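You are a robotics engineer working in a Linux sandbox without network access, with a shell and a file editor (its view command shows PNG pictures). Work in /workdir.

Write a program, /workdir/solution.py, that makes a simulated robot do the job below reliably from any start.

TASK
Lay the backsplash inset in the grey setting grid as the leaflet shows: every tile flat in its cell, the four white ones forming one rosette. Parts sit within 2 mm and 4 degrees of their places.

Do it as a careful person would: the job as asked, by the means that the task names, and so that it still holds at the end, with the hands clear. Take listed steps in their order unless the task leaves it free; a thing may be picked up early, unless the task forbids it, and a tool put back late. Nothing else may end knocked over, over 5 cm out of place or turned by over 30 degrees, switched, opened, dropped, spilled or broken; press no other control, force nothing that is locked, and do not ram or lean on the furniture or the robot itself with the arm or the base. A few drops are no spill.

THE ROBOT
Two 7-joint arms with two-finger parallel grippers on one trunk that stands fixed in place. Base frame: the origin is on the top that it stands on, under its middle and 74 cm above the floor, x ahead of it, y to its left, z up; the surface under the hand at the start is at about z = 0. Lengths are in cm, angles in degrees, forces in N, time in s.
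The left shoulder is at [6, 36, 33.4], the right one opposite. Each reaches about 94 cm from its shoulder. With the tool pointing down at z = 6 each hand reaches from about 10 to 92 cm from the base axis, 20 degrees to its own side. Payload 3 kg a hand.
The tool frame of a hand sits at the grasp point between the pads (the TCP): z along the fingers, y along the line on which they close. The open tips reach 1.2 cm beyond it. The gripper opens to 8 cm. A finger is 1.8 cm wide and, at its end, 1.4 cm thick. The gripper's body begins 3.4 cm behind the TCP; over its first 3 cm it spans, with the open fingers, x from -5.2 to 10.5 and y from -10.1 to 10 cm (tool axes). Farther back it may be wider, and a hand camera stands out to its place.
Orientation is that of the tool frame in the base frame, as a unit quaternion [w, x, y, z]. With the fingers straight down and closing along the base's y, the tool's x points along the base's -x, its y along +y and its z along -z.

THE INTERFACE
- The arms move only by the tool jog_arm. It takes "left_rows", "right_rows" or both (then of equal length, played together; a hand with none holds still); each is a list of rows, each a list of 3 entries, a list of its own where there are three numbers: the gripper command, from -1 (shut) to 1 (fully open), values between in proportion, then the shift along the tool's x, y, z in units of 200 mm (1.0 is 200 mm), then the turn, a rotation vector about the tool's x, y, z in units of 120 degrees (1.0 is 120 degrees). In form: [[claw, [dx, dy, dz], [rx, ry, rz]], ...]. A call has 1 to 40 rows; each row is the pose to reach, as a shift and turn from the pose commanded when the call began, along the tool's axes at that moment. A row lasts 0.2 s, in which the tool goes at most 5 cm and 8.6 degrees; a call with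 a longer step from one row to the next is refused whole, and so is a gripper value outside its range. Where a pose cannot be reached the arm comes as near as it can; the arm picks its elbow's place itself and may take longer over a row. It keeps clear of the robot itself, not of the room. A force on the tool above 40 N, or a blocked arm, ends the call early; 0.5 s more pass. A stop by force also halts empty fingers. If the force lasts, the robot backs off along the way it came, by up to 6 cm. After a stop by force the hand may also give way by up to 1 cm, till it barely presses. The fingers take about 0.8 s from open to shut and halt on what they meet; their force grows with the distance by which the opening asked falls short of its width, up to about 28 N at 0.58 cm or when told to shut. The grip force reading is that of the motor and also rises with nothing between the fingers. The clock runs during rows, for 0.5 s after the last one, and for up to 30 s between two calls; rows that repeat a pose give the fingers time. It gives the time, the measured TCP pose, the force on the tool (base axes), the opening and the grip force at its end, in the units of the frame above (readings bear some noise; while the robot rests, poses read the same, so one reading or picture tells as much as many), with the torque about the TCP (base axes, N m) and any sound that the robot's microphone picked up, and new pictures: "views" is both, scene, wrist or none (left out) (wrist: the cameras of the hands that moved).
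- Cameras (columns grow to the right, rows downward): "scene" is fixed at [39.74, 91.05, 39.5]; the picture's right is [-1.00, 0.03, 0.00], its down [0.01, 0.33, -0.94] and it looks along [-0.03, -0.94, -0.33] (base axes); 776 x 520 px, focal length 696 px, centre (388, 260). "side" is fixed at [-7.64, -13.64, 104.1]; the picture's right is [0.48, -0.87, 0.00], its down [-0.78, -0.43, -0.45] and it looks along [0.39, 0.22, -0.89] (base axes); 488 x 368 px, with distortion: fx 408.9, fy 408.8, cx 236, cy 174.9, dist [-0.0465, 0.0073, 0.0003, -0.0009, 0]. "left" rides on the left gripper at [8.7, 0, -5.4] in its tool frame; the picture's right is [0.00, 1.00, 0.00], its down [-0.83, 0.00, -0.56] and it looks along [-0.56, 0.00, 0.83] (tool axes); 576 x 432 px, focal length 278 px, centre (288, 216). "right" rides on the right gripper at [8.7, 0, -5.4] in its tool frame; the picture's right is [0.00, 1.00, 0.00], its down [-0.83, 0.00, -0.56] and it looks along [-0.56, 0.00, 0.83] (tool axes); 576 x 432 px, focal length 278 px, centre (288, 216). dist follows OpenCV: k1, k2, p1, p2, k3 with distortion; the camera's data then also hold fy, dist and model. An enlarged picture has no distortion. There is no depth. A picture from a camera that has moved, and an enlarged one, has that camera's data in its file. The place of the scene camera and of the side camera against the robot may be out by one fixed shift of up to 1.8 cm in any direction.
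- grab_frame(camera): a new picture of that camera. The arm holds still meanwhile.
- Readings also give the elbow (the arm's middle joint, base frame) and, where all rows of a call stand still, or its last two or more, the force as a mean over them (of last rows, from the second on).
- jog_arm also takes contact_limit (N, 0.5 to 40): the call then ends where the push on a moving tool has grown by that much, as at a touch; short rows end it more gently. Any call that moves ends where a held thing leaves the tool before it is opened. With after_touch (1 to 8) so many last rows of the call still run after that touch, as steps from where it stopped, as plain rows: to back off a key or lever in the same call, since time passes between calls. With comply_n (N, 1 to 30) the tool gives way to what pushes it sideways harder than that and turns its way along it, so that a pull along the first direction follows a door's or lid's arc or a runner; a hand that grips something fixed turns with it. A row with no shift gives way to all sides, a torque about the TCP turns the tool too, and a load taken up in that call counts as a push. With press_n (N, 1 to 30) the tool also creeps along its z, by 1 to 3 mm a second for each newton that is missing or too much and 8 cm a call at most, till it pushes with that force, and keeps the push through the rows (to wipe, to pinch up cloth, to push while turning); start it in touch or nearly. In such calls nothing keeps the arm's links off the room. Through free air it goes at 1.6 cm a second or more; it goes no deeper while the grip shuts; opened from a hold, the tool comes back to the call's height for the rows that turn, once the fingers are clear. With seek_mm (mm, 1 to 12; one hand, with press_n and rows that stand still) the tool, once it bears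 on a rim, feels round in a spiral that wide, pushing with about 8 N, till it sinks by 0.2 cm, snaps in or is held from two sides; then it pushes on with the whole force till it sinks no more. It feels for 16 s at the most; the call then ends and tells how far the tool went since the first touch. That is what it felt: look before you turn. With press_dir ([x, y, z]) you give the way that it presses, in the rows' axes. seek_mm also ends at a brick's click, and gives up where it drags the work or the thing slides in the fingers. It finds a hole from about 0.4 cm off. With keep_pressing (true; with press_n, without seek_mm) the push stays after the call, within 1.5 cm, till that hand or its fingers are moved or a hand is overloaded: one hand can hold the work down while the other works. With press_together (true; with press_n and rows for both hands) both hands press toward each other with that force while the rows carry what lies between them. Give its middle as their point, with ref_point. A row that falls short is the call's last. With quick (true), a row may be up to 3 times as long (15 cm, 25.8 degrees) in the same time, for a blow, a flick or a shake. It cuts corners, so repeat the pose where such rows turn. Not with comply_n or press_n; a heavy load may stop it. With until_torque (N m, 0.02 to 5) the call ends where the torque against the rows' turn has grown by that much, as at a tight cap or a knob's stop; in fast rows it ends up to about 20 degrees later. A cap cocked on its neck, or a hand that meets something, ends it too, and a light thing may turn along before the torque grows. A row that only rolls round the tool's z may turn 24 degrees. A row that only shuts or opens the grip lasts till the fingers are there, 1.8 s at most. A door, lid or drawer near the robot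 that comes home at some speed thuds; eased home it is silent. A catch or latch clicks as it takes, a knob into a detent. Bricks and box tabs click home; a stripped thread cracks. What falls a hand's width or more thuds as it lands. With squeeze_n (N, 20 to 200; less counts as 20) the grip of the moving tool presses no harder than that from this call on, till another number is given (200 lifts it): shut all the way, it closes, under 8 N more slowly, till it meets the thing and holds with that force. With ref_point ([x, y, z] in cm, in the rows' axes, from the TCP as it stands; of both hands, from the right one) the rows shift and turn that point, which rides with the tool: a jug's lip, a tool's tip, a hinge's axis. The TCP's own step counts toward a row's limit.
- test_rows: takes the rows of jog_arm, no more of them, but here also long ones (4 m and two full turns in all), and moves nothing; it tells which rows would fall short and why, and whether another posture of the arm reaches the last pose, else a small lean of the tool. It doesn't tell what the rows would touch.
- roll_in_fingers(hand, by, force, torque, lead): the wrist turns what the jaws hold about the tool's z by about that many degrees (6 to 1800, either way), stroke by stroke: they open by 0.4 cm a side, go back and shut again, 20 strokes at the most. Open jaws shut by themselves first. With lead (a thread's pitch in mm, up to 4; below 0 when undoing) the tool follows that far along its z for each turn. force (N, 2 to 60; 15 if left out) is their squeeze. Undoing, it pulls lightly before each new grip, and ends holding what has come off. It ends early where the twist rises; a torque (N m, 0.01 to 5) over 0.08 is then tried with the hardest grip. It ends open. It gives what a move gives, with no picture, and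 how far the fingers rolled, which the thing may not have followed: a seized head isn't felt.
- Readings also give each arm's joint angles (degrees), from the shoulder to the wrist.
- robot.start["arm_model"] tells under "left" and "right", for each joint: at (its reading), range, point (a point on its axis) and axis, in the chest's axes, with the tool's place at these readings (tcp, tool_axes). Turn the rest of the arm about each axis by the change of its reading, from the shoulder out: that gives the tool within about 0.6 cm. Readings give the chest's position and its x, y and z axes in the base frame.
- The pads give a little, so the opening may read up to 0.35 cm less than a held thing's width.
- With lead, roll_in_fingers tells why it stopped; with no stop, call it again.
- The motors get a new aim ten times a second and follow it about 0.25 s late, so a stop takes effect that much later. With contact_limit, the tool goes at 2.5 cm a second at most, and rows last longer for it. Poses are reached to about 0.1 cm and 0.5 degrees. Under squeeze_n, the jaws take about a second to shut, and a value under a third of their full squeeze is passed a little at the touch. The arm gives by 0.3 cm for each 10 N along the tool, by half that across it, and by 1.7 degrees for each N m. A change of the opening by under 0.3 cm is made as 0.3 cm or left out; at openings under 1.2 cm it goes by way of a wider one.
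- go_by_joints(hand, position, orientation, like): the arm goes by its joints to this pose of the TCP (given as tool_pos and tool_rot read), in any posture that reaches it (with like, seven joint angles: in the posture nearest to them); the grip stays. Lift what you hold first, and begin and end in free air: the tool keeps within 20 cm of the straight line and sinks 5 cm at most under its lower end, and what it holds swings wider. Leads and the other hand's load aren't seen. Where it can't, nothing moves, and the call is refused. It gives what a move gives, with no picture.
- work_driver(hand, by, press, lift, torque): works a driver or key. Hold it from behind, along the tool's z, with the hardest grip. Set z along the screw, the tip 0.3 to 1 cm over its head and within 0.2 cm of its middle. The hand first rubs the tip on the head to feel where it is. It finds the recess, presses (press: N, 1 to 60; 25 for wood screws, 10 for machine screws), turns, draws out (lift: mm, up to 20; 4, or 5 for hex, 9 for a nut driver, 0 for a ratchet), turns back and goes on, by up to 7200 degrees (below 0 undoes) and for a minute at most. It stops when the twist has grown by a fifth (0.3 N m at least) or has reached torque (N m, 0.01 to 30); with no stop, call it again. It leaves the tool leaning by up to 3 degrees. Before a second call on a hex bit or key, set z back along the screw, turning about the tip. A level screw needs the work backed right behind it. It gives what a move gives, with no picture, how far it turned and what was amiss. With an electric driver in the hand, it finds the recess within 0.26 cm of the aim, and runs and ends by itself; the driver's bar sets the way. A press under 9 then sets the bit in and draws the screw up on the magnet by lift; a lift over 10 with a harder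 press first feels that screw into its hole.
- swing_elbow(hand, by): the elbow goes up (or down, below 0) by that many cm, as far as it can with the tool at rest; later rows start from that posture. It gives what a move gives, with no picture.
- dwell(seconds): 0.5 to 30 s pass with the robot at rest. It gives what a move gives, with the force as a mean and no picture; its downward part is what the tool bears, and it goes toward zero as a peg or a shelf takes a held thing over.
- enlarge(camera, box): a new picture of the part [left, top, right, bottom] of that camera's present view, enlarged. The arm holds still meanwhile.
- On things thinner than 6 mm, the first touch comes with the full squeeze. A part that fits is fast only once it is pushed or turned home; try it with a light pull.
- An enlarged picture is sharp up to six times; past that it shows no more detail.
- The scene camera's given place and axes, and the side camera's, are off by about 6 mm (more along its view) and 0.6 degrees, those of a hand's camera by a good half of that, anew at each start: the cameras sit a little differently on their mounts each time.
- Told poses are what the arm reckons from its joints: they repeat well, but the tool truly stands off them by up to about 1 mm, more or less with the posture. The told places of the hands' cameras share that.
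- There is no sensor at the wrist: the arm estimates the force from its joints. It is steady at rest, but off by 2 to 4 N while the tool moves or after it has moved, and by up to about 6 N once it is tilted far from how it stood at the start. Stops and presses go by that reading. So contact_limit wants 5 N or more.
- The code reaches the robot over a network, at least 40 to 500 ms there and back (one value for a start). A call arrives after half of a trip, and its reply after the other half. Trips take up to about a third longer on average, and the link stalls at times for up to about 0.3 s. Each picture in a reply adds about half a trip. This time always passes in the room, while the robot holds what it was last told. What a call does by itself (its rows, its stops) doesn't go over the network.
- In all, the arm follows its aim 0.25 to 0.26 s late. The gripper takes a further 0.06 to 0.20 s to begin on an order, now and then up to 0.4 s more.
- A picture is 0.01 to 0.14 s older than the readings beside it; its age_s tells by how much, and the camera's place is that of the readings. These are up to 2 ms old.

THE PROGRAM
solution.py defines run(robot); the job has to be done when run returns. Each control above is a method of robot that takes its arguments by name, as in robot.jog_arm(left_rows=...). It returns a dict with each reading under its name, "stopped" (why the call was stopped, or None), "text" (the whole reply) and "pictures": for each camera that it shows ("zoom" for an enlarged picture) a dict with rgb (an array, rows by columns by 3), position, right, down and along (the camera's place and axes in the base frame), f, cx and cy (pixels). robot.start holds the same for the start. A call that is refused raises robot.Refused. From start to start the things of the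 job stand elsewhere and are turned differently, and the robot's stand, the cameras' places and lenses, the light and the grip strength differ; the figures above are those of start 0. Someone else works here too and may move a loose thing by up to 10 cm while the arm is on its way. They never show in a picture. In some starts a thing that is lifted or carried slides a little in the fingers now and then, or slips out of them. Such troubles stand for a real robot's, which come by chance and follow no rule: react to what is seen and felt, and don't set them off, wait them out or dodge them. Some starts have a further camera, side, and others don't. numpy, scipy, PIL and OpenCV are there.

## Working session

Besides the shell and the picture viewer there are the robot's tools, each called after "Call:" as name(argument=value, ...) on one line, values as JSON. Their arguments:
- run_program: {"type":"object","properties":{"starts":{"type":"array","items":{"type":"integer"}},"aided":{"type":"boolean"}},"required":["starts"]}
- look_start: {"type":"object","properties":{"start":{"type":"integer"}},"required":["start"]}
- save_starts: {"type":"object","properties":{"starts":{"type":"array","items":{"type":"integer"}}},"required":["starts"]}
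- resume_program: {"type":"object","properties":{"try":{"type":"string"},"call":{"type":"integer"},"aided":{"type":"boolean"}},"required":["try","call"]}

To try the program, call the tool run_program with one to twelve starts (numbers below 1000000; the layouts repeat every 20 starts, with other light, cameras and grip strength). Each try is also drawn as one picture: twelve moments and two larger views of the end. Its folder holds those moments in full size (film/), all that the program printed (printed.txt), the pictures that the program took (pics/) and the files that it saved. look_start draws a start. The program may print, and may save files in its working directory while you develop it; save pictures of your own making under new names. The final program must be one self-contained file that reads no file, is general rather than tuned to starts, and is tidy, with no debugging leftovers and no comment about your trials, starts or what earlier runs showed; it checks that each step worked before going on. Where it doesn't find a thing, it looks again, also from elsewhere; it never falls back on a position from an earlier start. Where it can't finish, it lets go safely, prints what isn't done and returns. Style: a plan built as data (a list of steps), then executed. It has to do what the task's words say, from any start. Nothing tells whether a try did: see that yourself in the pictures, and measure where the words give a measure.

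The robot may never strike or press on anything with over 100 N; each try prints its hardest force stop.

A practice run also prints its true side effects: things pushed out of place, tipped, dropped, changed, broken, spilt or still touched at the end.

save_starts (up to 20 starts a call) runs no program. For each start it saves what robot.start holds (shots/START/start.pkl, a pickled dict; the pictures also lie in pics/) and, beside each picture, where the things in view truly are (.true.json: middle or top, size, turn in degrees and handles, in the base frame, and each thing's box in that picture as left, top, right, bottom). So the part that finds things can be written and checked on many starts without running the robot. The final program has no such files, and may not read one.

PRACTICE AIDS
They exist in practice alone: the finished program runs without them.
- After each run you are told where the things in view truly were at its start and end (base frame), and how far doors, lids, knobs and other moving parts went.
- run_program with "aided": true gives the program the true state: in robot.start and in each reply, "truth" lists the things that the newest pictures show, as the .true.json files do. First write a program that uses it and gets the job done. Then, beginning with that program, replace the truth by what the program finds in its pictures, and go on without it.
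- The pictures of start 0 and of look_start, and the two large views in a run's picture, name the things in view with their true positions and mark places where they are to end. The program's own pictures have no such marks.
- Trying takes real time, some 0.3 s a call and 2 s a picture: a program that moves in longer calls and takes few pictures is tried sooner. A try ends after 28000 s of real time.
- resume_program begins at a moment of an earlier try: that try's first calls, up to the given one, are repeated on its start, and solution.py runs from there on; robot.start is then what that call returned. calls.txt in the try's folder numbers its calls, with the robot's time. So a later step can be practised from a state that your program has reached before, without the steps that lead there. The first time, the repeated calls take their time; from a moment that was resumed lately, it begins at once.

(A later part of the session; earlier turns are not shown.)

```bash
cd /workdir && grep -E 'sound|TROUBLE|put |MISS' runs/030_start26/log.txt | sed -E 's/ +/ /g; s/\[array.* ([0-9.]+)$/\1/' | grep -v -e play -e 'in pick' | cut -c1-160 | paste -s -d'|' | fold -w 2000
```

```text
698s put [ 39. -18. 0.1] yaw -135.0 tilt 0.0| TROUBLE in stand_up: there is no free place to set the part down|739s put [ 39.156 -18.09 0.1 ] yaw 45.0 tilt 0.0| TROUBLE in stand_up: there is no free place to set the part down|775s put [ 39.25 -18.155 0.1 ] yaw 44.6 tilt 0.0| TROUBLE in stand_up: there is no free place to set the part down|816s put [ 39.309 -18.236 0.1 ] yaw 44.5 tilt 0.0| TROUBLE in stand_up: there is no free place to set the part down|856s put [ 39.394 -18.317 0.1 ] yaw 44.5 tilt 0.0| TROUBLE in stand_up: there is no free place to set the part down|906s put [ 39.456 -18.421 0.1 ] yaw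 44.6 tilt 0.0| TROUBLE in stand_up: there is no free place to set the part down|942s put [ 39.596 -18.55 0.1 ] yaw 45.4 tilt 0.0| TROUBLE in stand_up: there is no free place to set the part down|983s put [ 39.707 -18.587 0.1 ] yaw 45.2 tilt 0.0| TROUBLE in stand_up: there is no free place to set the part down|1018s put [ 39.904 -18.714 0.1 ] yaw 45.9 tilt 0.0| TROUBLE in stand_up: there is no free place to set the part down|1060s put [ 39. -18. 0.1] yaw 45.0 tilt 0.0| TROUBLE in stand_up: there is no free place to set the part down|1096s put [ 39.26 -18.222 0.1 ] yaw 45.8 tilt 0.0| TROUBLE in stand_up: there is no free place to set the part down|1148s put [ 39.361 -18.345 0.1 ] yaw 46.3 tilt 0.0
```

```bash
cd /workdir && ls && wc -l src/*.py && cat build.sh && cat exp7.py && cat src/g_plan.py
```

```text
an.py
build.sh
calib_an.py
calib_an2.py
data
dev.py
drop.py
exp1.py
exp2.py
exp3.py
exp4.py
exp5.py
exp6.py
exp7.py
fk.py
hooks.py
lg.sh
lib0.py
mkstate.py
mont.py
pics
runs
shots
solution.py
src
start0
t_aim.py
t_cal.py
t_cal2.py
t_col.py
t_det.py
t_draw.py
t_hard.py
t_hold.py
t_j.py
t_leaf.py
t_leafpat.py
t_plan.py
t_seat.py
t_sight.py
t_slide.py
t_stray.py
t_top.py
t_v.py
tmp
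  268 src/a_base.py
   90 src/b_grid.py
  230 src/c_parts.py
   32 src/d_leaflet.py
  129 src/e_arm.py
  198 src/f_table.py
  230 src/g_plan.py
  538 src/h_job.py
 1715 total
#!/bin/bash
cd /workdir; cat src/*.py "$@" > solution.py; python3 -c "import ast;ast.parse(open('solution.py').read())"; python3 -m pyflakes solution.py 2>/dev/null; wc -l solution.py

def run(robot):
    job = _restore(robot); T = job.table
    def near(): return min(T.loose('trim'), key=lambda p: np.linalg.norm(p.frame[:2, 3] - P[0]))
    def truth(label=''):
        arm = job.arm; r = robot.grab_frame(camera=arm.hand)
        t = [t for t in r.get('truth', []) if t['name'][:3] == 'gre' and np.linalg.norm(t['centre'][:2] - arm.tool[:2, 3]) < 7]
        print(label, [(t['centre'], t['yaw'], t['tilt']) for t in t]); P[0] = arm.tool[:2, 3]
    P = [np.array((36.9, -12.1))]
    _su = Job.stand_up
    for rep in range(6):
        trim = near(); job.tried = []
        for g in sorted(grasps(T, trim, 'shift'), key=lambda g: g.cost + job.reluctance(g)):
            if job.can_move(g, trim.frame):
                try: job.pick(g)
                except Trouble as e: print(e)
                break
        if job.held: job.set_aside()
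        truth('after'); job.recover()
        trim = near(); job.tried = []
        for g in sorted(grasps(T, trim, 'shift'), key=lambda g: g.cost + job.reluctance(g)):
            if job.can_move(g, trim.frame):
                try: job.pick(g)
                except Trouble as e: print('again', e); break
                arm = job.arm; spot = flat_pose(37, -17, 0, yaw_of(trim.frame)); s = 1 if rep % 2 else -1
                job.carry(spot)
                arm.move(raised(spot, 7) @ g.hold, raised(spot, 6.6) @ pose(rotation=turn('x', 52 * s)) @ g.hold)
                job.held = None; arm.set_grip(3); arm.move(raised(spot, 8) @ g.hold); T.parts.remove(trim)
                break
        truth('knocked'); job.recover()

# ---------------------------------------------------------------- ways to move a part

@dataclass(eq=False)
class Grasp:
    """A hand on a part; hold is the tool's pose in the part's frame."""
    hand: str
    part: Part
    hold: np.ndarray
    width: float
    opening: float
    cost: float
    seen_well: bool = False

    @property
    def tool(self):
        return self.part.frame @ self.hold

    def fits(self, opening):
        """Whether the fingers read as they should when they hold the part."""
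        return abs(opening + 0.12 - self.width) < 0.15

    def above(self, height):
        return self.part.frame @ pose((0, 0, height)) @ self.hold

    @property
    def load(self):
        """Points of the held part in the tool frame."""
        return apply(inverse(self.hold), block_points(self.part.size, 1.2))


@dataclass
class Push:
    hand: str
    rake: Grasp
    start: np.ndarray
    finish: np.ndarray
    result: np.ndarray


def holds(part, purpose):
    """Ways to hold a part to lay it, to rake with it, to turn it over or to shift it: hold, width and cost."""
    length, width, top = part.size
    for yaw in {"trim": (0, 180)}.get(part.kind, (90, 270) if purpose == "turn" else (0, 90, 180, 270)):
        along, across = (length, width) if yaw % 180 == 0 else (width, length)
        if purpose == "lay":
            ways = [(0, 0, 0.6 if part.kind == "trim" else 0.5)]
        elif purpose == "rake":
            ways = [(-4.8, 0, 0.3), (-4.8, -15, 0.2), (4.8, 0, 0.3), (4.8, 15, 0.2), (4.8, 30, 0.2)]
        elif purpose == "turn" and part.rolled == 180:
            ways = [(-0.3, 48, 0.18)]
        elif purpose == "turn":
            ways = [(0, tilt, top - depth) for tilt in (0, -12) for depth in (1.6, 1.1)]
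        else:
            offsets = np.linspace(-1, 1, 2 * int(np.ceil(along / 3)) + 1) * (along / 2 - 0.5)
            ways = [(offset, tilt, 0.22 if tilt else 0.4) for offset in offsets for tilt in (0, -18, 18, -26, 48)]
            ways += [(0, 0, height) for height in {0.62, 0.72, max(top - 0.9, 0.62)} if part.astray]
        for offset, tilt, height in ways:
            tips = direction(yaw) * offset + (0, 0, height + 0.92 * abs(np.sin(np.radians(tilt))))
            hold = pose(tips, tool_axes(yaw, tilt)) @ pose((0, 0, -TIP))
            yield hold, across, 5 * abs(offset) / along + abs(tilt) / 10 + 10 * max(height / top - 0.5, 0)


def grasps(table, part, purpose, ignore=()):
    """The grasps that there is room for."""
    for hold, width, cost in holds(part, purpose):
        tool = part.frame @ hold
        hands = [hand for hand in SIDE if within_reach(hand, tool)]
        for spare in (1.3, 0.6) if hands else ():
            gap = table.hand_gap(tool, width + spare, (part, *ignore))
            if gap > 0.14:
                tight = 3 * max(0.7 - gap, 0) + 3 * (spare < 1)
                yield from (Grasp(hand, part, hold, width, width + spare, cost + tight + strain(hand, tool))
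                            for hand in hands)
                break


def releases(table, grasp, cell):
    """Where the held part can be let go over its cell, as low as the fingers allow: cost and pose."""
    def fits(drop):
        return table.hand_gap(shifted(frame @ grasp.hold, (0, 0, drop)), grasp.width + LET_GO, [grasp.part]) > 0.1

    kind, found = grasp.part.kind, []
    for spin, lean in itertools.product(range(0, 360, PERIOD[kind]), range(-12, 13, 3) if kind == "trim" else [0]):
        frame = cell @ pose(rotation=turn("z", spin) @ turn("x", lean))
        low, high = 0.05, 1.3
        if within_reach(grasp.hand, frame @ grasp.hold) and fits(high):
            while high - low > 0.03:
                low, high = (low, (low + high) / 2) if fits((low + high) / 2) else ((low + high) / 2, high)
            cost = 8 * high + 0.7 * abs(lean) + strain(grasp.hand, frame @ grasp.hold)
            found.append((cost, shifted(frame, (0, 0, high))))
    return sorted(found, key=lambda release: release[0])


def can_lay(table, part, cell, ignore=()):
    return any(releases(table, grasp, cell) for grasp in grasps(table, part, "lay", ignore))


def turnovers(table, part, ignore=()):
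    """Ways to give a toppled tile a quarter turn: a grasp, and how the tile leans on the table when it is let go."""
    most = 84 if part.kind == "rosette" else 78
    for grasp in grasps(table, part, "turn", ignore):
        for roll in (48,) if part.rolled == 90 else (most, -most):
            lean = pose(rotation=turn("x", roll))
            corners = apply(lean, block_points(part.size))
            lean = shifted(lean, (0, -corners[:, 1].mean(), -corners[:, 2].min()))
            if apply(lean @ grasp.hold, BODY_POINTS)[:, 2].min() > 0.2:
                yield grasp, lean


def tippings(table, hand, trim, side):
    """Ways for slanted fingertips to come down on this edge of a trim that lies on its side, and draw it over."""
    for tilt in (24, -24):
        way = [trim.frame @ pose((0, side * across, z), tool_axes(90 * side * np.sign(tilt), tilt)) @ pose((0, 0, -TIP))
               for across, z in ((1, 2.6), (1, 1.3), (1.1, 1.0), (1.6, 0.88), (2.6, 0.65), (3.2, 2.6))]
        if all(within_reach(hand, tool) and table.hand_gap(tool, 0, [trim]) > 0.1 for tool in way):
            yield way


def free_spots(table, grasp, lean=np.eye(4), room=1.2):
    """Poses on the bare table in which the held part can be set down, the nearest to where it lay first."""
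    part, near = grasp.part, grasp.part.frame
    spots = [flat_pose(x, y, 0, yaw) for x in range(15, 47, 2) for y in range(-30, 35, 3) for yaw in range(0, 360, 45)]
    spots = sorted((spot for spot in spots if min(np.linalg.norm(spot[:2, 3] - base) for base in BASE.values()) > 20),
                   key=lambda spot: apart(spot, near) + 0.03 * abs(wrap(yaw_of(spot) - yaw_of(near))))
    for spot in [flat_pose(*near[:2, 3], 0, yaw_of(near))] + spots:
        points, tool = apply(spot @ lean, block_points(part.size, 1.2)), spot @ lean @ grasp.hold
        if within_reach(grasp.hand, tool) and table.borders(points) > 0.5 and table.gap(points, [part]) > room \
                and table.hand_gap(tool, grasp.width + LET_GO, [part]) > 0.3:
            yield spot @ lean


def blades(rake):
    """Tool poses with which the shut fingers, or a held trim, push along x from the origin; with a cost."""
    if rake is None:
        for yaw, tilt in itertools.product(range(0, 360, 90), (0, -15, 15)):
            tool = pose(rotation=tool_axes(yaw, tilt))
            points = apply(tool, finger_points(0))
            low = points[points[:, 2] < points[:, 2].min() + 0.9]
            shift = (-low[:, 0].max(), -low[:, 1].mean(), 0.3 - low[:, 2].min())
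            yield shifted(tool, shift), 2 * (yaw % 180 > 0) + abs(tilt) / 15
        return
    length, width, _ = SIZE["trim"]
    end_on = pose(rotation=turn("z", 180 * (rake.hold[0, 3] > 0))) @ rake.hold
    for side, pitch, roll, overlap in itertools.product((1, -1), (4, 8), (0, -12, 12), (3.2, 2.2, 1.4, 0.9)):
        frame = pose(rotation=turn("z", 90 * side) @ turn("y", pitch) @ turn("x", roll))
        tip = apply(frame, (length / 2, 0, 0))
        shift = (-width / 2, side * overlap, 0.25 + width / 2 * abs(np.sin(np.radians(roll)))) - tip
        yield shifted(frame, shift) @ end_on, 0.1 * pitch + 0.15 * abs(roll) - 1.5 * overlap + rake.cost


def slides(table, part):
    """Straight slides that bring a part to where it can be taken: cost, the blade's facing, and the end."""
    points = part.points(1.2)
    others = [other for other in table.loose() if other is not part]
    room = min(table.gap(points, [part] + others), table.borders(points), 0.6) - 0.1
    for angle, skew in itertools.product(range(0, 360, 10), (0, -20, 20)):
        twist = wrap(angle + skew - yaw_of(part.frame), 90)
        crowding, good = 0, 0
        for length in np.arange(1.0, 18.0) if part.kind != "trim" or abs(twist) < 6 else ():
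            moved = points + length * direction(angle)
            if min(table.gap(moved, [part] + others), table.borders(moved)) < room:
                break
            crowding += any(part_gap(moved, other) < 0.2 for other in others if apart(other.frame, part.frame) < 27)
            end = flat_pose(*(part.frame[:3, 3] + length * direction(angle)), yaw_of(part.frame) + twist)
            good = good + 1 if any(grasps(table, part.at(end), "lay", [part])) else 0
            if good == 3:
                yield 0.3 * length + 3 * crowding + abs(twist) / 25 + abs(skew) / 8, angle + skew, end
                break


def pushes(table, part, rakes):
    """Strokes that slide a part to where it can be taken, the best first; a rake of None is the shut fingers."""
    def room(tool):
        if not rake:
            return table.hand_gap(tool, 0, [part])
        ignore = [part, rake.part]
        return min(table.hand_gap(tool, rake.width, ignore), table.gap(apply(tool, rake.load), ignore))

    ways = list(slides(table, part))
    options = [(cost + extra, rake, blade, facing, end)
               for rake in rakes for blade, extra in blades(rake) for cost, facing, end in ways]
    options.sort(key=lambda option: option[0])
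    corners = part.points() - part.frame[:3, 3]
    for margin, (_, rake, blade, facing, end) in itertools.product((0.55, 0.15), options):
        start = flat_pose(*part.frame[:3, 3], facing) @ pose(((corners @ direction(facing)).min() - 0.6, 0, 0)) @ blade
        behind = (block_points(part.size) @ end[:3, :3].T @ direction(facing)).min()
        finish = flat_pose(*end[:3, 3], facing) @ pose((behind, 0, 0)) @ blade
        for hand in [rake.hand] if rake else SIDE:
            if within_reach(hand, start) and within_reach(hand, finish) and all(
                    room(tool) > margin for tool in [start] + between(hand, start, finish, 1.5)):
                yield Push(hand, rake, start, finish, end)


def routes(table, hand, start, goal, opening, grasp):
    """Ways through free air from start to goal, each a list of poses, the lowest and shortest first."""
    def hover(tool, height):
        lowest = apply(tool, np.concatenate([BODY_POINTS, finger_points(0), load]))[:, 2].min()
        return shifted(tool, (0, 0, max(height - lowest, 0)))

    def clear(tool):
        return within_reach(hand, tool, 2.5) and table.hand_gap(tool, opening, ignore) > 0 and (
            not grasp or table.gap(apply(tool, load), ignore) > 0.1)

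    load, ignore = (grasp.load, [grasp.part]) if grasp else (np.zeros((0, 3)), [])
    for height in (CARRY_Z, 10, 20):
        first, last = hover(start, height), hover(goal, height)
        hubs = [hover(pose((*HUB, min(first[2, 3], last[2, 3])), tool[:3, :3]), height) for tool in (first, last)]
        easy = hover(pose(hubs[0][:3, 3], tool_axes()), height)
        for via in ([], hubs[:1], hubs[1:], hubs, [easy]):
            way = [first, *via, last]
            if all(clear(tool) for a, b in zip(way, way[1:]) for tool in between(hand, a, b, 2.5)):
                yield way + [goal]


def eye_pose(eye, yaw, tilt):
    """The tool's pose that puts the camera at this point."""
    return pose(eye, tool_axes(yaw, tilt)) @ pose(-CAMERA_AT)


def viewpoints(hand, now, point, distance, slant):
    """Poses that show a point from this distance, at about this slant from above; the handiest first."""
    options = []
    for actual, yaw in itertools.product((0, 18, 35, 50), range(0, 360, 30)):
        eye = point + distance * (turn("z", yaw) @ turn("y", -actual))[:, 2]
        tool = eye_pose(eye, yaw, max(19 - actual, 0))
        if within_reach(hand, tool):
            twist = abs(wrist_twist(hand, tool) - wrist_twist(hand, now))
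            options.append((abs(actual - slant) / 5 + twist / 60 + strain(hand, tool), tool))
    return [tool for _, tool in sorted(options, key=lambda option: option[0])]
```

```bash
cd /workdir && cat src/h_job.py
```

```text
# ---------------------------------------------------------------- the job

# Camera places (for the right hand; the left one's are mirrored), with the hand's yaw and tilt.
OVERVIEWS = (((32, 3, 34), 0, 28), ((24, 3, 36), 0, 0))
SIDE_VIEWS = (((36, 26, 36), 0, 12), ((30, 22, 32), 0, 34), ((24, 12, 28), -50, 34))
# The hand's yaw, and how far behind and above the grid's middle the camera is.
GRID_VIEWS = ((0, 10, 13), (90, 10, 13), (180, 7, 19))
# Distance and slant of the looks round a point.
CLOSE_VIEWS = ((28, 0), (23, 35), (23, 35), (19, 18))
WHOLE_TABLE = (np.array((30, 1)), np.array((29, 43)))
PATCHES = ((38, 22), (22, 22), (22, -20), (38, -20))
# How a part is eased to and fro over its cell.
WIGGLE = ((0, 0), (0.35, 0), (-0.35, 0), (0, 0), (0, 0.22), (0, -0.22), (0, 0))
ROUNDS = 20


class Job:
    """The work at the table.  The actions that the plan calls return whether their step is done."""

    def __init__(self, robot):
        self.robot = robot
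        self.arms = {hand: Arm(robot, hand) for hand in SIDE}
        self.arm = None
        self.table = Table()
        self.held = None
        self.seen = []
        self.tried = []

    def carry_out(self, step):
        """Work at a step till it is done, putting things right after each trouble."""
        upset = False
        for _ in range(ROUNDS):
            try:
                if upset:
                    self.recover()
                upset = False
                if step.action(self, *step.arguments):
                    return True
            except (Trouble, self.robot.Refused) as trouble:
                print(f"While trying to {step.name}: {trouble}.")
                upset = True
        return False

    def recover(self):
        """Get the hand free, and see how things lie where it was."""
        if self.arm:
            point = self.arm.tool[:3, 3]
            self.free_hand()
            if self.table.parts:
                self.look_round(point)

    def free_hand(self):
        arm = self.arm
        arm.play([arm.aim] * 3)
        if self.held and arm.read("opening") < 0.5:
            self.table.parts.remove(self.held.part)
            self.held = None
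        if self.held:
            self.set_aside()
        else:
            if arm.grip == 0 and arm.read("opening") > 0.5:
                arm.set_grip(min(arm.read("opening") + LET_GO, 8))
            inward = direction(heading(HUB - arm.aim[:2, 3]))
            goals = [shifted(arm.aim, inward * length + (0, 0, 4)) for length in (0, 3, 8)]
            arm.move(next((goal for goal in goals if arm.reaches([goal])), arm.aim), step=2)

    # Getting about.

    def raise_hands(self):
        for hand, arm in self.arms.items():
            up = shifted(arm.aim, (-2, 0, 6))
            arm.move(up, raised(up, max(up[2, 3], 38)), parking(hand))
            arm.assume(parking(hand), PARKED)
        return True

    def park(self):
        """Take the working hand away, empty."""
        if self.held:
            self.free_hand()
        if self.arm:
            self.travel(standby(self.arm.hand), 8.0)
            self.arm.assume(parking(self.arm.hand), PARKED)
            self.arm = None
        return True

    def hands(self):
        """Both hands, the working one first."""
        return sorted(SIDE, key=lambda hand: self.arms[hand] is not self.arm)

    def use(self, hand):
        """Make this hand the working one, in a good posture and with the other out of its way."""
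        if self.arm is not self.arms[hand]:
            self.park()
            self.arm = self.arms[hand]
            self.arm.assume(standby(hand), WORKING)
        elif self.arm.cramped:
            self.travel(standby(hand), 8.0)
            self.arm.assume(standby(hand), WORKING)

    def way_to(self, goal, opening, then=()):
        """A way to the goal that is clear, and that the arm can follow on through the further poses."""
        ways = routes(self.table, self.arm.hand, self.arm.aim, goal, opening, self.held)
        return next((way for way in itertools.islice(ways, 3) if self.arm.reaches(way + list(then))), None)

    def travel(self, goal, opening=None):
        way = self.way_to(goal, self.held.width if self.held else opening)
        if not way:
            raise Trouble(f"the {self.arm.hand} arm has no free way to {goal[:3, 3].round()}")
        if not self.held:
            self.arm.grip = opening
        self.arm.move(*way, step=3 if self.held else 4)

    def travel_to_any(self, goals, opening):
        """Go to the first of these poses that the empty hand can get to.  Returns whether there was one."""
        for goal in goals:
            way = self.way_to(goal, opening)
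            if way:
                self.arm.grip = opening
                self.arm.move(*way)
                return True
        return False

    # Looking.

    def look_from(self, places):
        side = -SIDE[self.arm.hand]
        views = []
        for (x, y, z), yaw, tilt in places:
            self.arm.grip = 8.0
            self.arm.move(eye_pose((x, y * side, z), yaw * side, tilt))
            views.append(self.arm.look())
        return views

    def close_views(self, point):
        """More and more views of a point from different sides, with the other hand if this one gets too few."""
        views = []
        for hand in self.hands():
            self.use(hand)
            for distance, slant in CLOSE_VIEWS:
                tools = [tool for tool in viewpoints(hand, self.arm.aim, np.r_[point[:2], 1], distance, slant)
                         if all(np.linalg.norm(apply(tool, CAMERA_AT) - view.eye) > 0.55 * distance for view in views)]
                if self.travel_to_any(tools[:14], 8.0):
                    views.append(self.arm.look())
                    if len(views) > 1:
                        yield views
            if len(views) > 2:
                return

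    def get_bearings(self, hand):
        """Find the grid and the leaflet, and set this hand's camera right by the grid's ribs."""
        self.use(hand)
        arm, table = self.arm, self.table
        views = self.look_from(OVERVIEWS + SIDE_VIEWS)
        for view in views:
            grid = spot_grid(view)
            if grid is not None:
                grid, arm.mount, share = calibrate([view], grid, np.zeros(6))
                if share > 0.5:
                    break
        else:
            raise Trouble("the setting grid is not to be seen")
        for view in views:
            view.remount(arm.mount)
        table.grid, table.leaflet = grid, spot_leaflet(self.seen + views, grid)
        close = []
        for yaw, behind, above in GRID_VIEWS:
            yaw *= -SIDE[hand]
            self.travel(eye_pose(grid[:3, 3] - behind * direction(yaw) + (0, 0, above), yaw, 0), 8.0)
            close.append(arm.look())
        arm.grid, arm.mount, share = calibrate(views + close, grid, arm.mount)
        if share < 0.6:
            return False
        self.seen += views[:1] + views[2:]
        table.grid, table.leaflet = arm.grid, spot_leaflet(self.seen, arm.grid)
        return True

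    def take_stock(self):
        """Find all loose parts, in the pictures at hand or else in new ones; then look closer for any still missing."""
        if not self.seen:
            for hand in self.hands():
                self.use(hand)
                self.travel(pose((32, 0, 30), tool_axes()), 8.0)
                self.seen += self.look_from(OVERVIEWS[:1] + SIDE_VIEWS)
        views, self.seen = self.seen, []
        self.table.parts = [part for part in self.table.parts if part.laid or part.astray]
        self.table.update(views, *WHOLE_TABLE)
        for point in (self.table.grid[:2, 3], *PATCHES):
            if self.table.complete or self.search(np.array(point)):
                break
        return True

    def search(self, point):
        """Find the parts near this point anew.  Returns whether all parts are known."""
        for views in self.close_views(point):
            self.table.update(views, point[:2], 21, strays=True)
            if self.table.complete and (len(views) > 2 or not self.table.strays):
                break
        return self.table.complete

    def look_round(self, point):
        if not self.search(point):
            self.take_stock()

    # Handling.

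    def aim_at(self, grasp):
        """Check from just above that the part still lies there, and get its pose exactly."""
        part, seen = grasp.part, grasp.part.frame
        frame, share = fit_part(part, [self.arm.look()], FLAT)
        if apart(frame, seen) > 0.7 or angle_between(frame, seen) > 8 or share < (0.15 if part.astray else 0.35):
            raise Trouble(f"the {part.kind} part is not where it was seen")
        part.frame = frame
        if apart(frame, seen) > 0.25 and self.table.hand_gap(grasp.tool, grasp.opening, [part]) < 0.02:
            raise Trouble(f"there is no room to take the {part.kind} part")

    def pick(self, grasp, measure=False):
        """Take a part and lift it.  One that does not lie on the table is taken as deep as the fingers can go."""
        arm, part = self.arm, grasp.part
        self.tried.append(grasp.tool)
        self.travel(grasp.above(5), grasp.opening)
        self.aim_at(grasp)
        arm.move(grasp.above(2.2), step=2)
        if part.frame[2, 3] > 0.3:
            if arm.settle(grasp.above(-0.25), 0.3):
                arm.play([shifted(arm.aim, (0, 0, 0.15))])
            grasp.hold = inverse(part.frame) @ arm.aim
        elif arm.settle(grasp.tool, 0.3):
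            raise Trouble(f"the fingers met something on the way to the {part.kind} part")
        arm.set_grip(0)
        on_its_side = part.kind == "trim" and 1.44 < arm.read("opening") < 1.7
        if not grasp.fits(arm.read("opening")) and not on_its_side:
            raise Trouble(f"the fingers closed to {arm.read('opening')} cm on the {part.kind} part")
        self.held = grasp
        if measure:
            measure_hold(grasp, arm.look())
        arm.move(shifted(arm.aim, (0, 0, 2)), step=1)
        if on_its_side:
            self.stand_up(grasp)
            raise Trouble("a trim lay on its side")

    def carry(self, frame):
        """Bring the held part to just over this pose."""
        self.travel(raised(frame, max(CARRY_Z, frame[2, 3] + 1.5)) @ self.held.hold)

    def put(self, frame):
        """Let the held part down to this pose, or till it touches, and let go."""
        arm, grasp = self.arm, self.held
        goal = frame @ grasp.hold
        if not arm.feel(shifted(goal, (0, 0, 1.1)), step=0.5) and not arm.settle(shifted(goal, (0, 0, 0.55))):
            arm.settle(goal)
        grasp.part.frame, self.held = frame, None
        arm.set_grip(min(max(grasp.width, arm.read("opening")) + LET_GO, 8))
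        arm.move(shifted(arm.aim, (0, 0, 2)), step=1)

    def set_down(self, spots):
        """Set the held part down in the first of these poses that the arm can bring it to."""
        grasp = self.held
        spot = next((spot for spot in itertools.islice(spots, 30) if self.way_to(spot @ grasp.hold, grasp.width)), None)
        if spot is None:
            raise Trouble("there is no free place to set the part down")
        self.carry(spot)
        self.put(shifted(spot, (0, 0, 0.1)))
        grasp.part.frame = spot

    def set_aside(self):
        """Set down whatever is held, on a free place near where it came from."""
        if self.held:
            self.set_down(free_spots(self.table, self.held))

    def sound(self, tools, lowest):
        """Let the shut fingers down from the first of these poses that they get to.  Returns the tool's height."""
        arm = self.arm
        if not self.travel_to_any(tools, 0):
            raise Trouble(f"the {arm.hand} arm has no free way to {tools[0][:3, 3].round()}")
        if not arm.settle(shifted(arm.aim, (0, 0, -0.5))):
            arm.feel(raised(arm.aim, lowest), 6, 0.15)
        return arm.tool[2, 3]

    def can_move(self, grasp, frame):
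        """Whether the arm can go and take this grasp, and carry the part on to the frame."""
        goal = frame @ grasp.hold
        carry = next(routes(self.table, grasp.hand, grasp.tool, goal, grasp.width, grasp), None)
        if not carry:
            return False
        self.use(grasp.hand)
        return bool(self.way_to(grasp.above(5), grasp.opening, [grasp.tool] + carry))

    def tries(self, frame):
        """How often this pose has been tried."""
        return sum(apart(frame, tried) < 1 and angle_between(frame, tried) < 10 for tried in self.tried)

    def reluctance(self, grasp):
        """A cost for changing hands, and for grasps that have been tried before."""
        return 3 * (self.arms[grasp.hand] is not self.arm) + 6 * self.tries(grasp.tool)

    # Getting parts to where they can be taken.

    def shift(self, part):
        """Move a part to a place from which it can be laid, or turned over if it has toppled."""
        def handy(moved):
            if part.rolled:
                return any(turnovers(self.table, moved, [part]))
            return can_lay(self.table, moved, self.empty_cells(part.kind)[0], [part])

        options = sorted((grasp for grasp in grasps(self.table, part, "shift") if self.tries(grasp.tool) < 3),
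                         key=lambda grasp: grasp.cost + self.reluctance(grasp))
        return any(self.move_part(grasp, (spot for spot in free_spots(self.table, grasp) if apart(spot, part.frame) > 1
                                          and handy(part.at(spot)))) for grasp in options[:10])

    def turn_over(self, part):
        """Give a toppled tile a quarter turn on its way to lying face up, and see how it came to lie."""
        options = sorted(turnovers(self.table, part), key=lambda option: option[0].cost + self.reluctance(option[0]))
        if not any(self.move_part(grasp, free_spots(self.table, grasp, lean))
                   for grasp, lean in options if self.tries(grasp.tool) < 2):
            return False
        self.look_round(part.frame[:3, 3])
        return True

    def stand_up(self, grasp):
        """Set down a trim that is held on its side, and roll it upright over the edge of its foot."""
        def way_at(frame, side):
            return next(filter(arm.reaches, tippings(self.table, arm.hand, trim.at(frame), side)), None)

        arm, trim = self.arm, grasp.part
        self.set_down(spot for spot in free_spots(self.table, grasp, room=1.8) if way_at(spot, 1) and way_at(spot, -1))
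        for over, edge, *pull in filter(None, (way_at(trim.frame, side) for side in (1, -1))):
            if self.sound([over], edge[2, 3] - 0.4) > edge[2, 3] - 0.12:
                offset = (raised(arm.aim, arm.tool[2, 3]) - edge)[:3, 3]
                arm.move(*(shifted(tool, offset) for tool in pull), step=0.12)
                return

    def move_part(self, grasp, spots):
        """Take a part to the first of these places that the arm can bring it to.  Returns whether there was one."""
        for spot in itertools.islice(spots, 3):
            if self.can_move(grasp, spot):
                self.pick(grasp)
                self.set_down(itertools.chain([spot], spots))
                return True
        return False

    def slide(self, part):
        """Push a part that the fingers cannot get round into the open, with them or with a trim."""
        rakes = {}
        for trim in self.table.loose("trim") if part.kind != "trim" else ():
            for rake in grasps(self.table, trim, "rake"):
                rake.cost += self.reluctance(rake)
                key = (rake.hand, round(rake.hold[2, 0], 2), rake.hold[0, 3] * rake.hold[1, 1] > 0)
                rakes[key] = min(rake, rakes.get(key, rake), key=lambda grasp: grasp.cost)
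        for push in itertools.islice(pushes(self.table, part, [None, *rakes.values()]), 25):
            above = shifted(push.start, (0, 0, 3))
            if self.tries(push.start) > 1:
                continue
            self.use(push.hand)
            if push.rake:
                carry = next(routes(self.table, push.hand, push.rake.tool, above, push.rake.width, push.rake), None)
                if not carry or not self.way_to(push.rake.above(5), push.rake.opening,
                                                [push.rake.tool, *carry, push.start, push.finish]):
                    continue
                self.pick(push.rake)
            elif not self.way_to(above, 0, [push.start, push.finish]):
                continue
            self.stroke(push)
            part.frame = push.result
            self.set_aside()
            self.look_round(part.frame[:3, 3])
            return True
        return False

    def stroke(self, push):
        arm = self.arm
        self.travel(shifted(push.start, (0, 0, 3)), 0)
        self.tried.append(push.start)
        if not arm.feel(push.start):
            arm.feel(push.finish, limit=12, step=0.5)
        back = push.start[:3, 3] - push.finish[:3, 3]
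        arm.move(shifted(arm.aim, 0.4 * back / np.linalg.norm(back) + (0, 0, 0.4)), shifted(arm.aim, (0, 0, 4)), step=1)

    # Laying.

    def cell(self, kind, quarter, hand=None):
        """A cell's pose, as this hand or the working one has to aim at it."""
        x, y, yaw = CELL[kind]
        grid = self.arms[hand].grid if hand else (self.arm or self.table).grid
        return grid @ flat_pose(0, 0, 0, 90 * quarter) @ flat_pose(x, y, FLOOR_Z, yaw)

    def empty_cells(self, kind):
        cells = [self.cell(kind, quarter) for quarter in range(4)]
        return [cell for cell in cells if not self.table.filled(cell)]

    def lay(self, kind, quarter):
        """Do the next thing that brings this cell nearer to being filled."""
        cell = self.cell(kind, quarter)
        if self.table.filled(cell):
            return True
        strays, parts = self.table.strays, self.table.loose(kind)
        if strays:
            if not any(map(self.rescue, strays)):
                self.look_round(strays[0].frame[:3, 3])
        elif not (self.carry_in(parts, quarter) or any(map(self.shift, parts)) or any(map(self.slide, parts))):
            self.take_stock()
        return self.table.filled(cell)

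    def carry_in(self, parts, quarter):
        """Lay the handiest of these parts in its cell.  Returns whether any could be taken."""
        options, known = [], {}
        for part in parts:
            for grasp in grasps(self.table, part, "lay"):
                key = (grasp.hand, grasp.hold.tobytes())
                if key not in known:
                    known[key] = releases(self.table, grasp, self.cell(part.kind, quarter, grasp.hand))[:3]
                options += [(grasp.cost + cost + self.reluctance(grasp), grasp, frame)
                            for cost, frame in known[key] if self.tries(grasp.tool) < 3]
        for _, grasp, frame in sorted(options, key=lambda option: option[0])[:16]:
            if self.can_move(grasp, frame):
                self.pick(grasp, measure=True)
                self.carry(frame)
                check_hold(grasp, self.arm.look())
                self.put(frame)
                self.confirm(grasp.part, flat_pose(*frame[:2, 3], FLOOR_Z, yaw_of(frame)))
                return True
        return False

    def touch(self, kind, frame):
        """Let the shut fingers down on a part in the grid.  Returns how much higher it is than a seated one."""
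        seated = FLOOR_Z + SIZE[kind][2] + TIP
        over = apply(frame, (0, 0, SIZE[kind][2])) + (0, 0, TIP + 1.3)
        tools = [pose(over, tool_axes(yaw_of(frame) + spin)) for spin in range(0, 360, 180 if kind == "trim" else 90)]
        return self.sound(sorted(tools, key=lambda tool: angle_between(tool, self.arm.aim)), seated - 0.45) - seated

    def confirm(self, part, cell):
        """Make sure by touch that the part lies flat on the floor of its cell."""
        part.frame, part.laid = cell, False
        if abs(self.touch(part.kind, cell)) > SEATED:
            raise Trouble(f"the {part.kind} part does not lie flat in its cell")
        part.laid = True

    def rescue(self, part):
        """Ease a stray part into the empty cell that it lies at, or else take it back to the table."""
        def distance(cell):
            corners = block_points(part.size)[::2]
            return np.linalg.norm((apply(cell, corners) - apply(part.frame, corners))[:, :2], axis=1).max()

        if part.rolled:
            return self.turn_over(part) or self.shift(part)
        cell = min((cell @ flat_pose(0, 0, 0, spin) for cell in self.empty_cells(part.kind)
                    for spin in range(0, 360, PERIOD[part.kind])), key=distance)
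        if (distance(cell) > 1 or self.tries(cell) > 1) and self.shift(part):
            return True
        if distance(cell) > 3.5 or self.tries(cell) > 5:
            return False
        self.tried.append(cell)
        if self.touch(part.kind, part.frame) > SEATED:
            top = apply(part.frame, (0, 0, SIZE[part.kind][2]))
            level = flat_pose(*top[:2], FLOOR_Z, yaw_of(part.frame))
            self.arm.drag([cell @ pose((*offset, 0)) @ inverse(level) @ self.arm.aim for offset in WIGGLE])
        self.confirm(part, cell)
        return True

    def inspect(self):
        """Look the inset over, feel the parts that look amiss, and fill any cell that turns out empty."""
        for kind, quarter in itertools.product(SIZE, range(4)):
            if not self.lay(kind, quarter):
                return False
        views = next(self.close_views(self.table.grid[:3, 3]), [])
        for part in self.table.parts:
            frame, share = fit_part(part, views, FLAT, lowest=0.6)
            if share < 0.3 or apart(frame, part.frame) > 0.3:
                self.confirm(part, part.frame)
        return True


def parking(hand):
    return pose((40, 52 * SIDE[hand], 48), tool_axes())


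def standby(hand):
    return pose((32, 3 * SIDE[hand], 30), tool_axes())


def fit_held(part, view, sunk=False):
    """Fit a part between the pads: it can be off along them, and if it has sunk also down and round their axis."""
    along, across = np.abs(view.tool[:3, :2].T @ part.frame[:3, :3])
    if sunk:
        return fit_part(part, [view], np.r_[0.12 * along + (0, 0, 0.3), 3 * across] + 0.01, (0.5, 0.25, 0.12, 0.08))
    return fit_part(part, [view], np.r_[0.3 * along, 0, 0, 0] + 0.01, (0.25, 0.12, 0.08))


def measure_hold(grasp, view):
    """Note how a part sits in the fingers that have just squared and centred it on the table."""
    square = view.tool @ inverse(grasp.hold)
    along = direction(tool_yaw(view.tool))
    square = flat_pose(*square[:2, 3], 0, yaw_of(square))
    square = shifted(square, along * ((grasp.part.frame - square)[:3, 3] @ along))
    frame, share = fit_held(grasp.part.at(square), view)
    grasp.hold, grasp.seen_well = inverse(frame if share > 0.3 else square) @ view.tool, share > 0.6


def check_hold(grasp, view):
    """See whether the part has slid in the fingers since it was taken, and if so how it sits now."""
    kind, expected = grasp.part.kind, view.tool @ inverse(grasp.hold)
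    if not grasp.fits(view.opening):
        raise Trouble(f"the {kind} part has turned in the fingers")
    frame, share = fit_held(grasp.part.at(expected), view)
    if grasp.seen_well and (share < 0.3 or apart(frame, expected) > 0.12):
        frame, share = fit_held(grasp.part.at(expected), view, sunk=True)
        if share < 0.5:
            raise Trouble(f"the {kind} part has slid in the fingers")
        grasp.hold = inverse(frame) @ view.tool


# ---------------------------------------------------------------- the plan

@dataclass
class Step:
    name: str
    action: object
    arguments: tuple = ()


def build_plan():
    """The steps of the job; the parts go in by kinds, in the order of the leaflet."""
    return [Step("raise the hands", Job.raise_hands),
            *(Step(f"find the grid with the {hand} hand", Job.get_bearings, (hand,)) for hand in SIDE),
            Step("find the parts", Job.take_stock),
            *(Step(f"lay {kind} {quarter + 1}", Job.lay, (kind, quarter)) for kind in SIZE for quarter in range(4)),
            Step("look the inset over", Job.inspect),
            Step("clear the hands", Job.park)]


def run(robot):
    job, plan = Job(robot), build_plan()
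    for done, step in enumerate(plan):
        if not job.carry_out(step):
            job.carry_out(plan[-1])
            print("Not done:", ", ".join(step.name for step in plan[done:-1] or plan[-1:]))
            return
    print("The inset is laid.")
```

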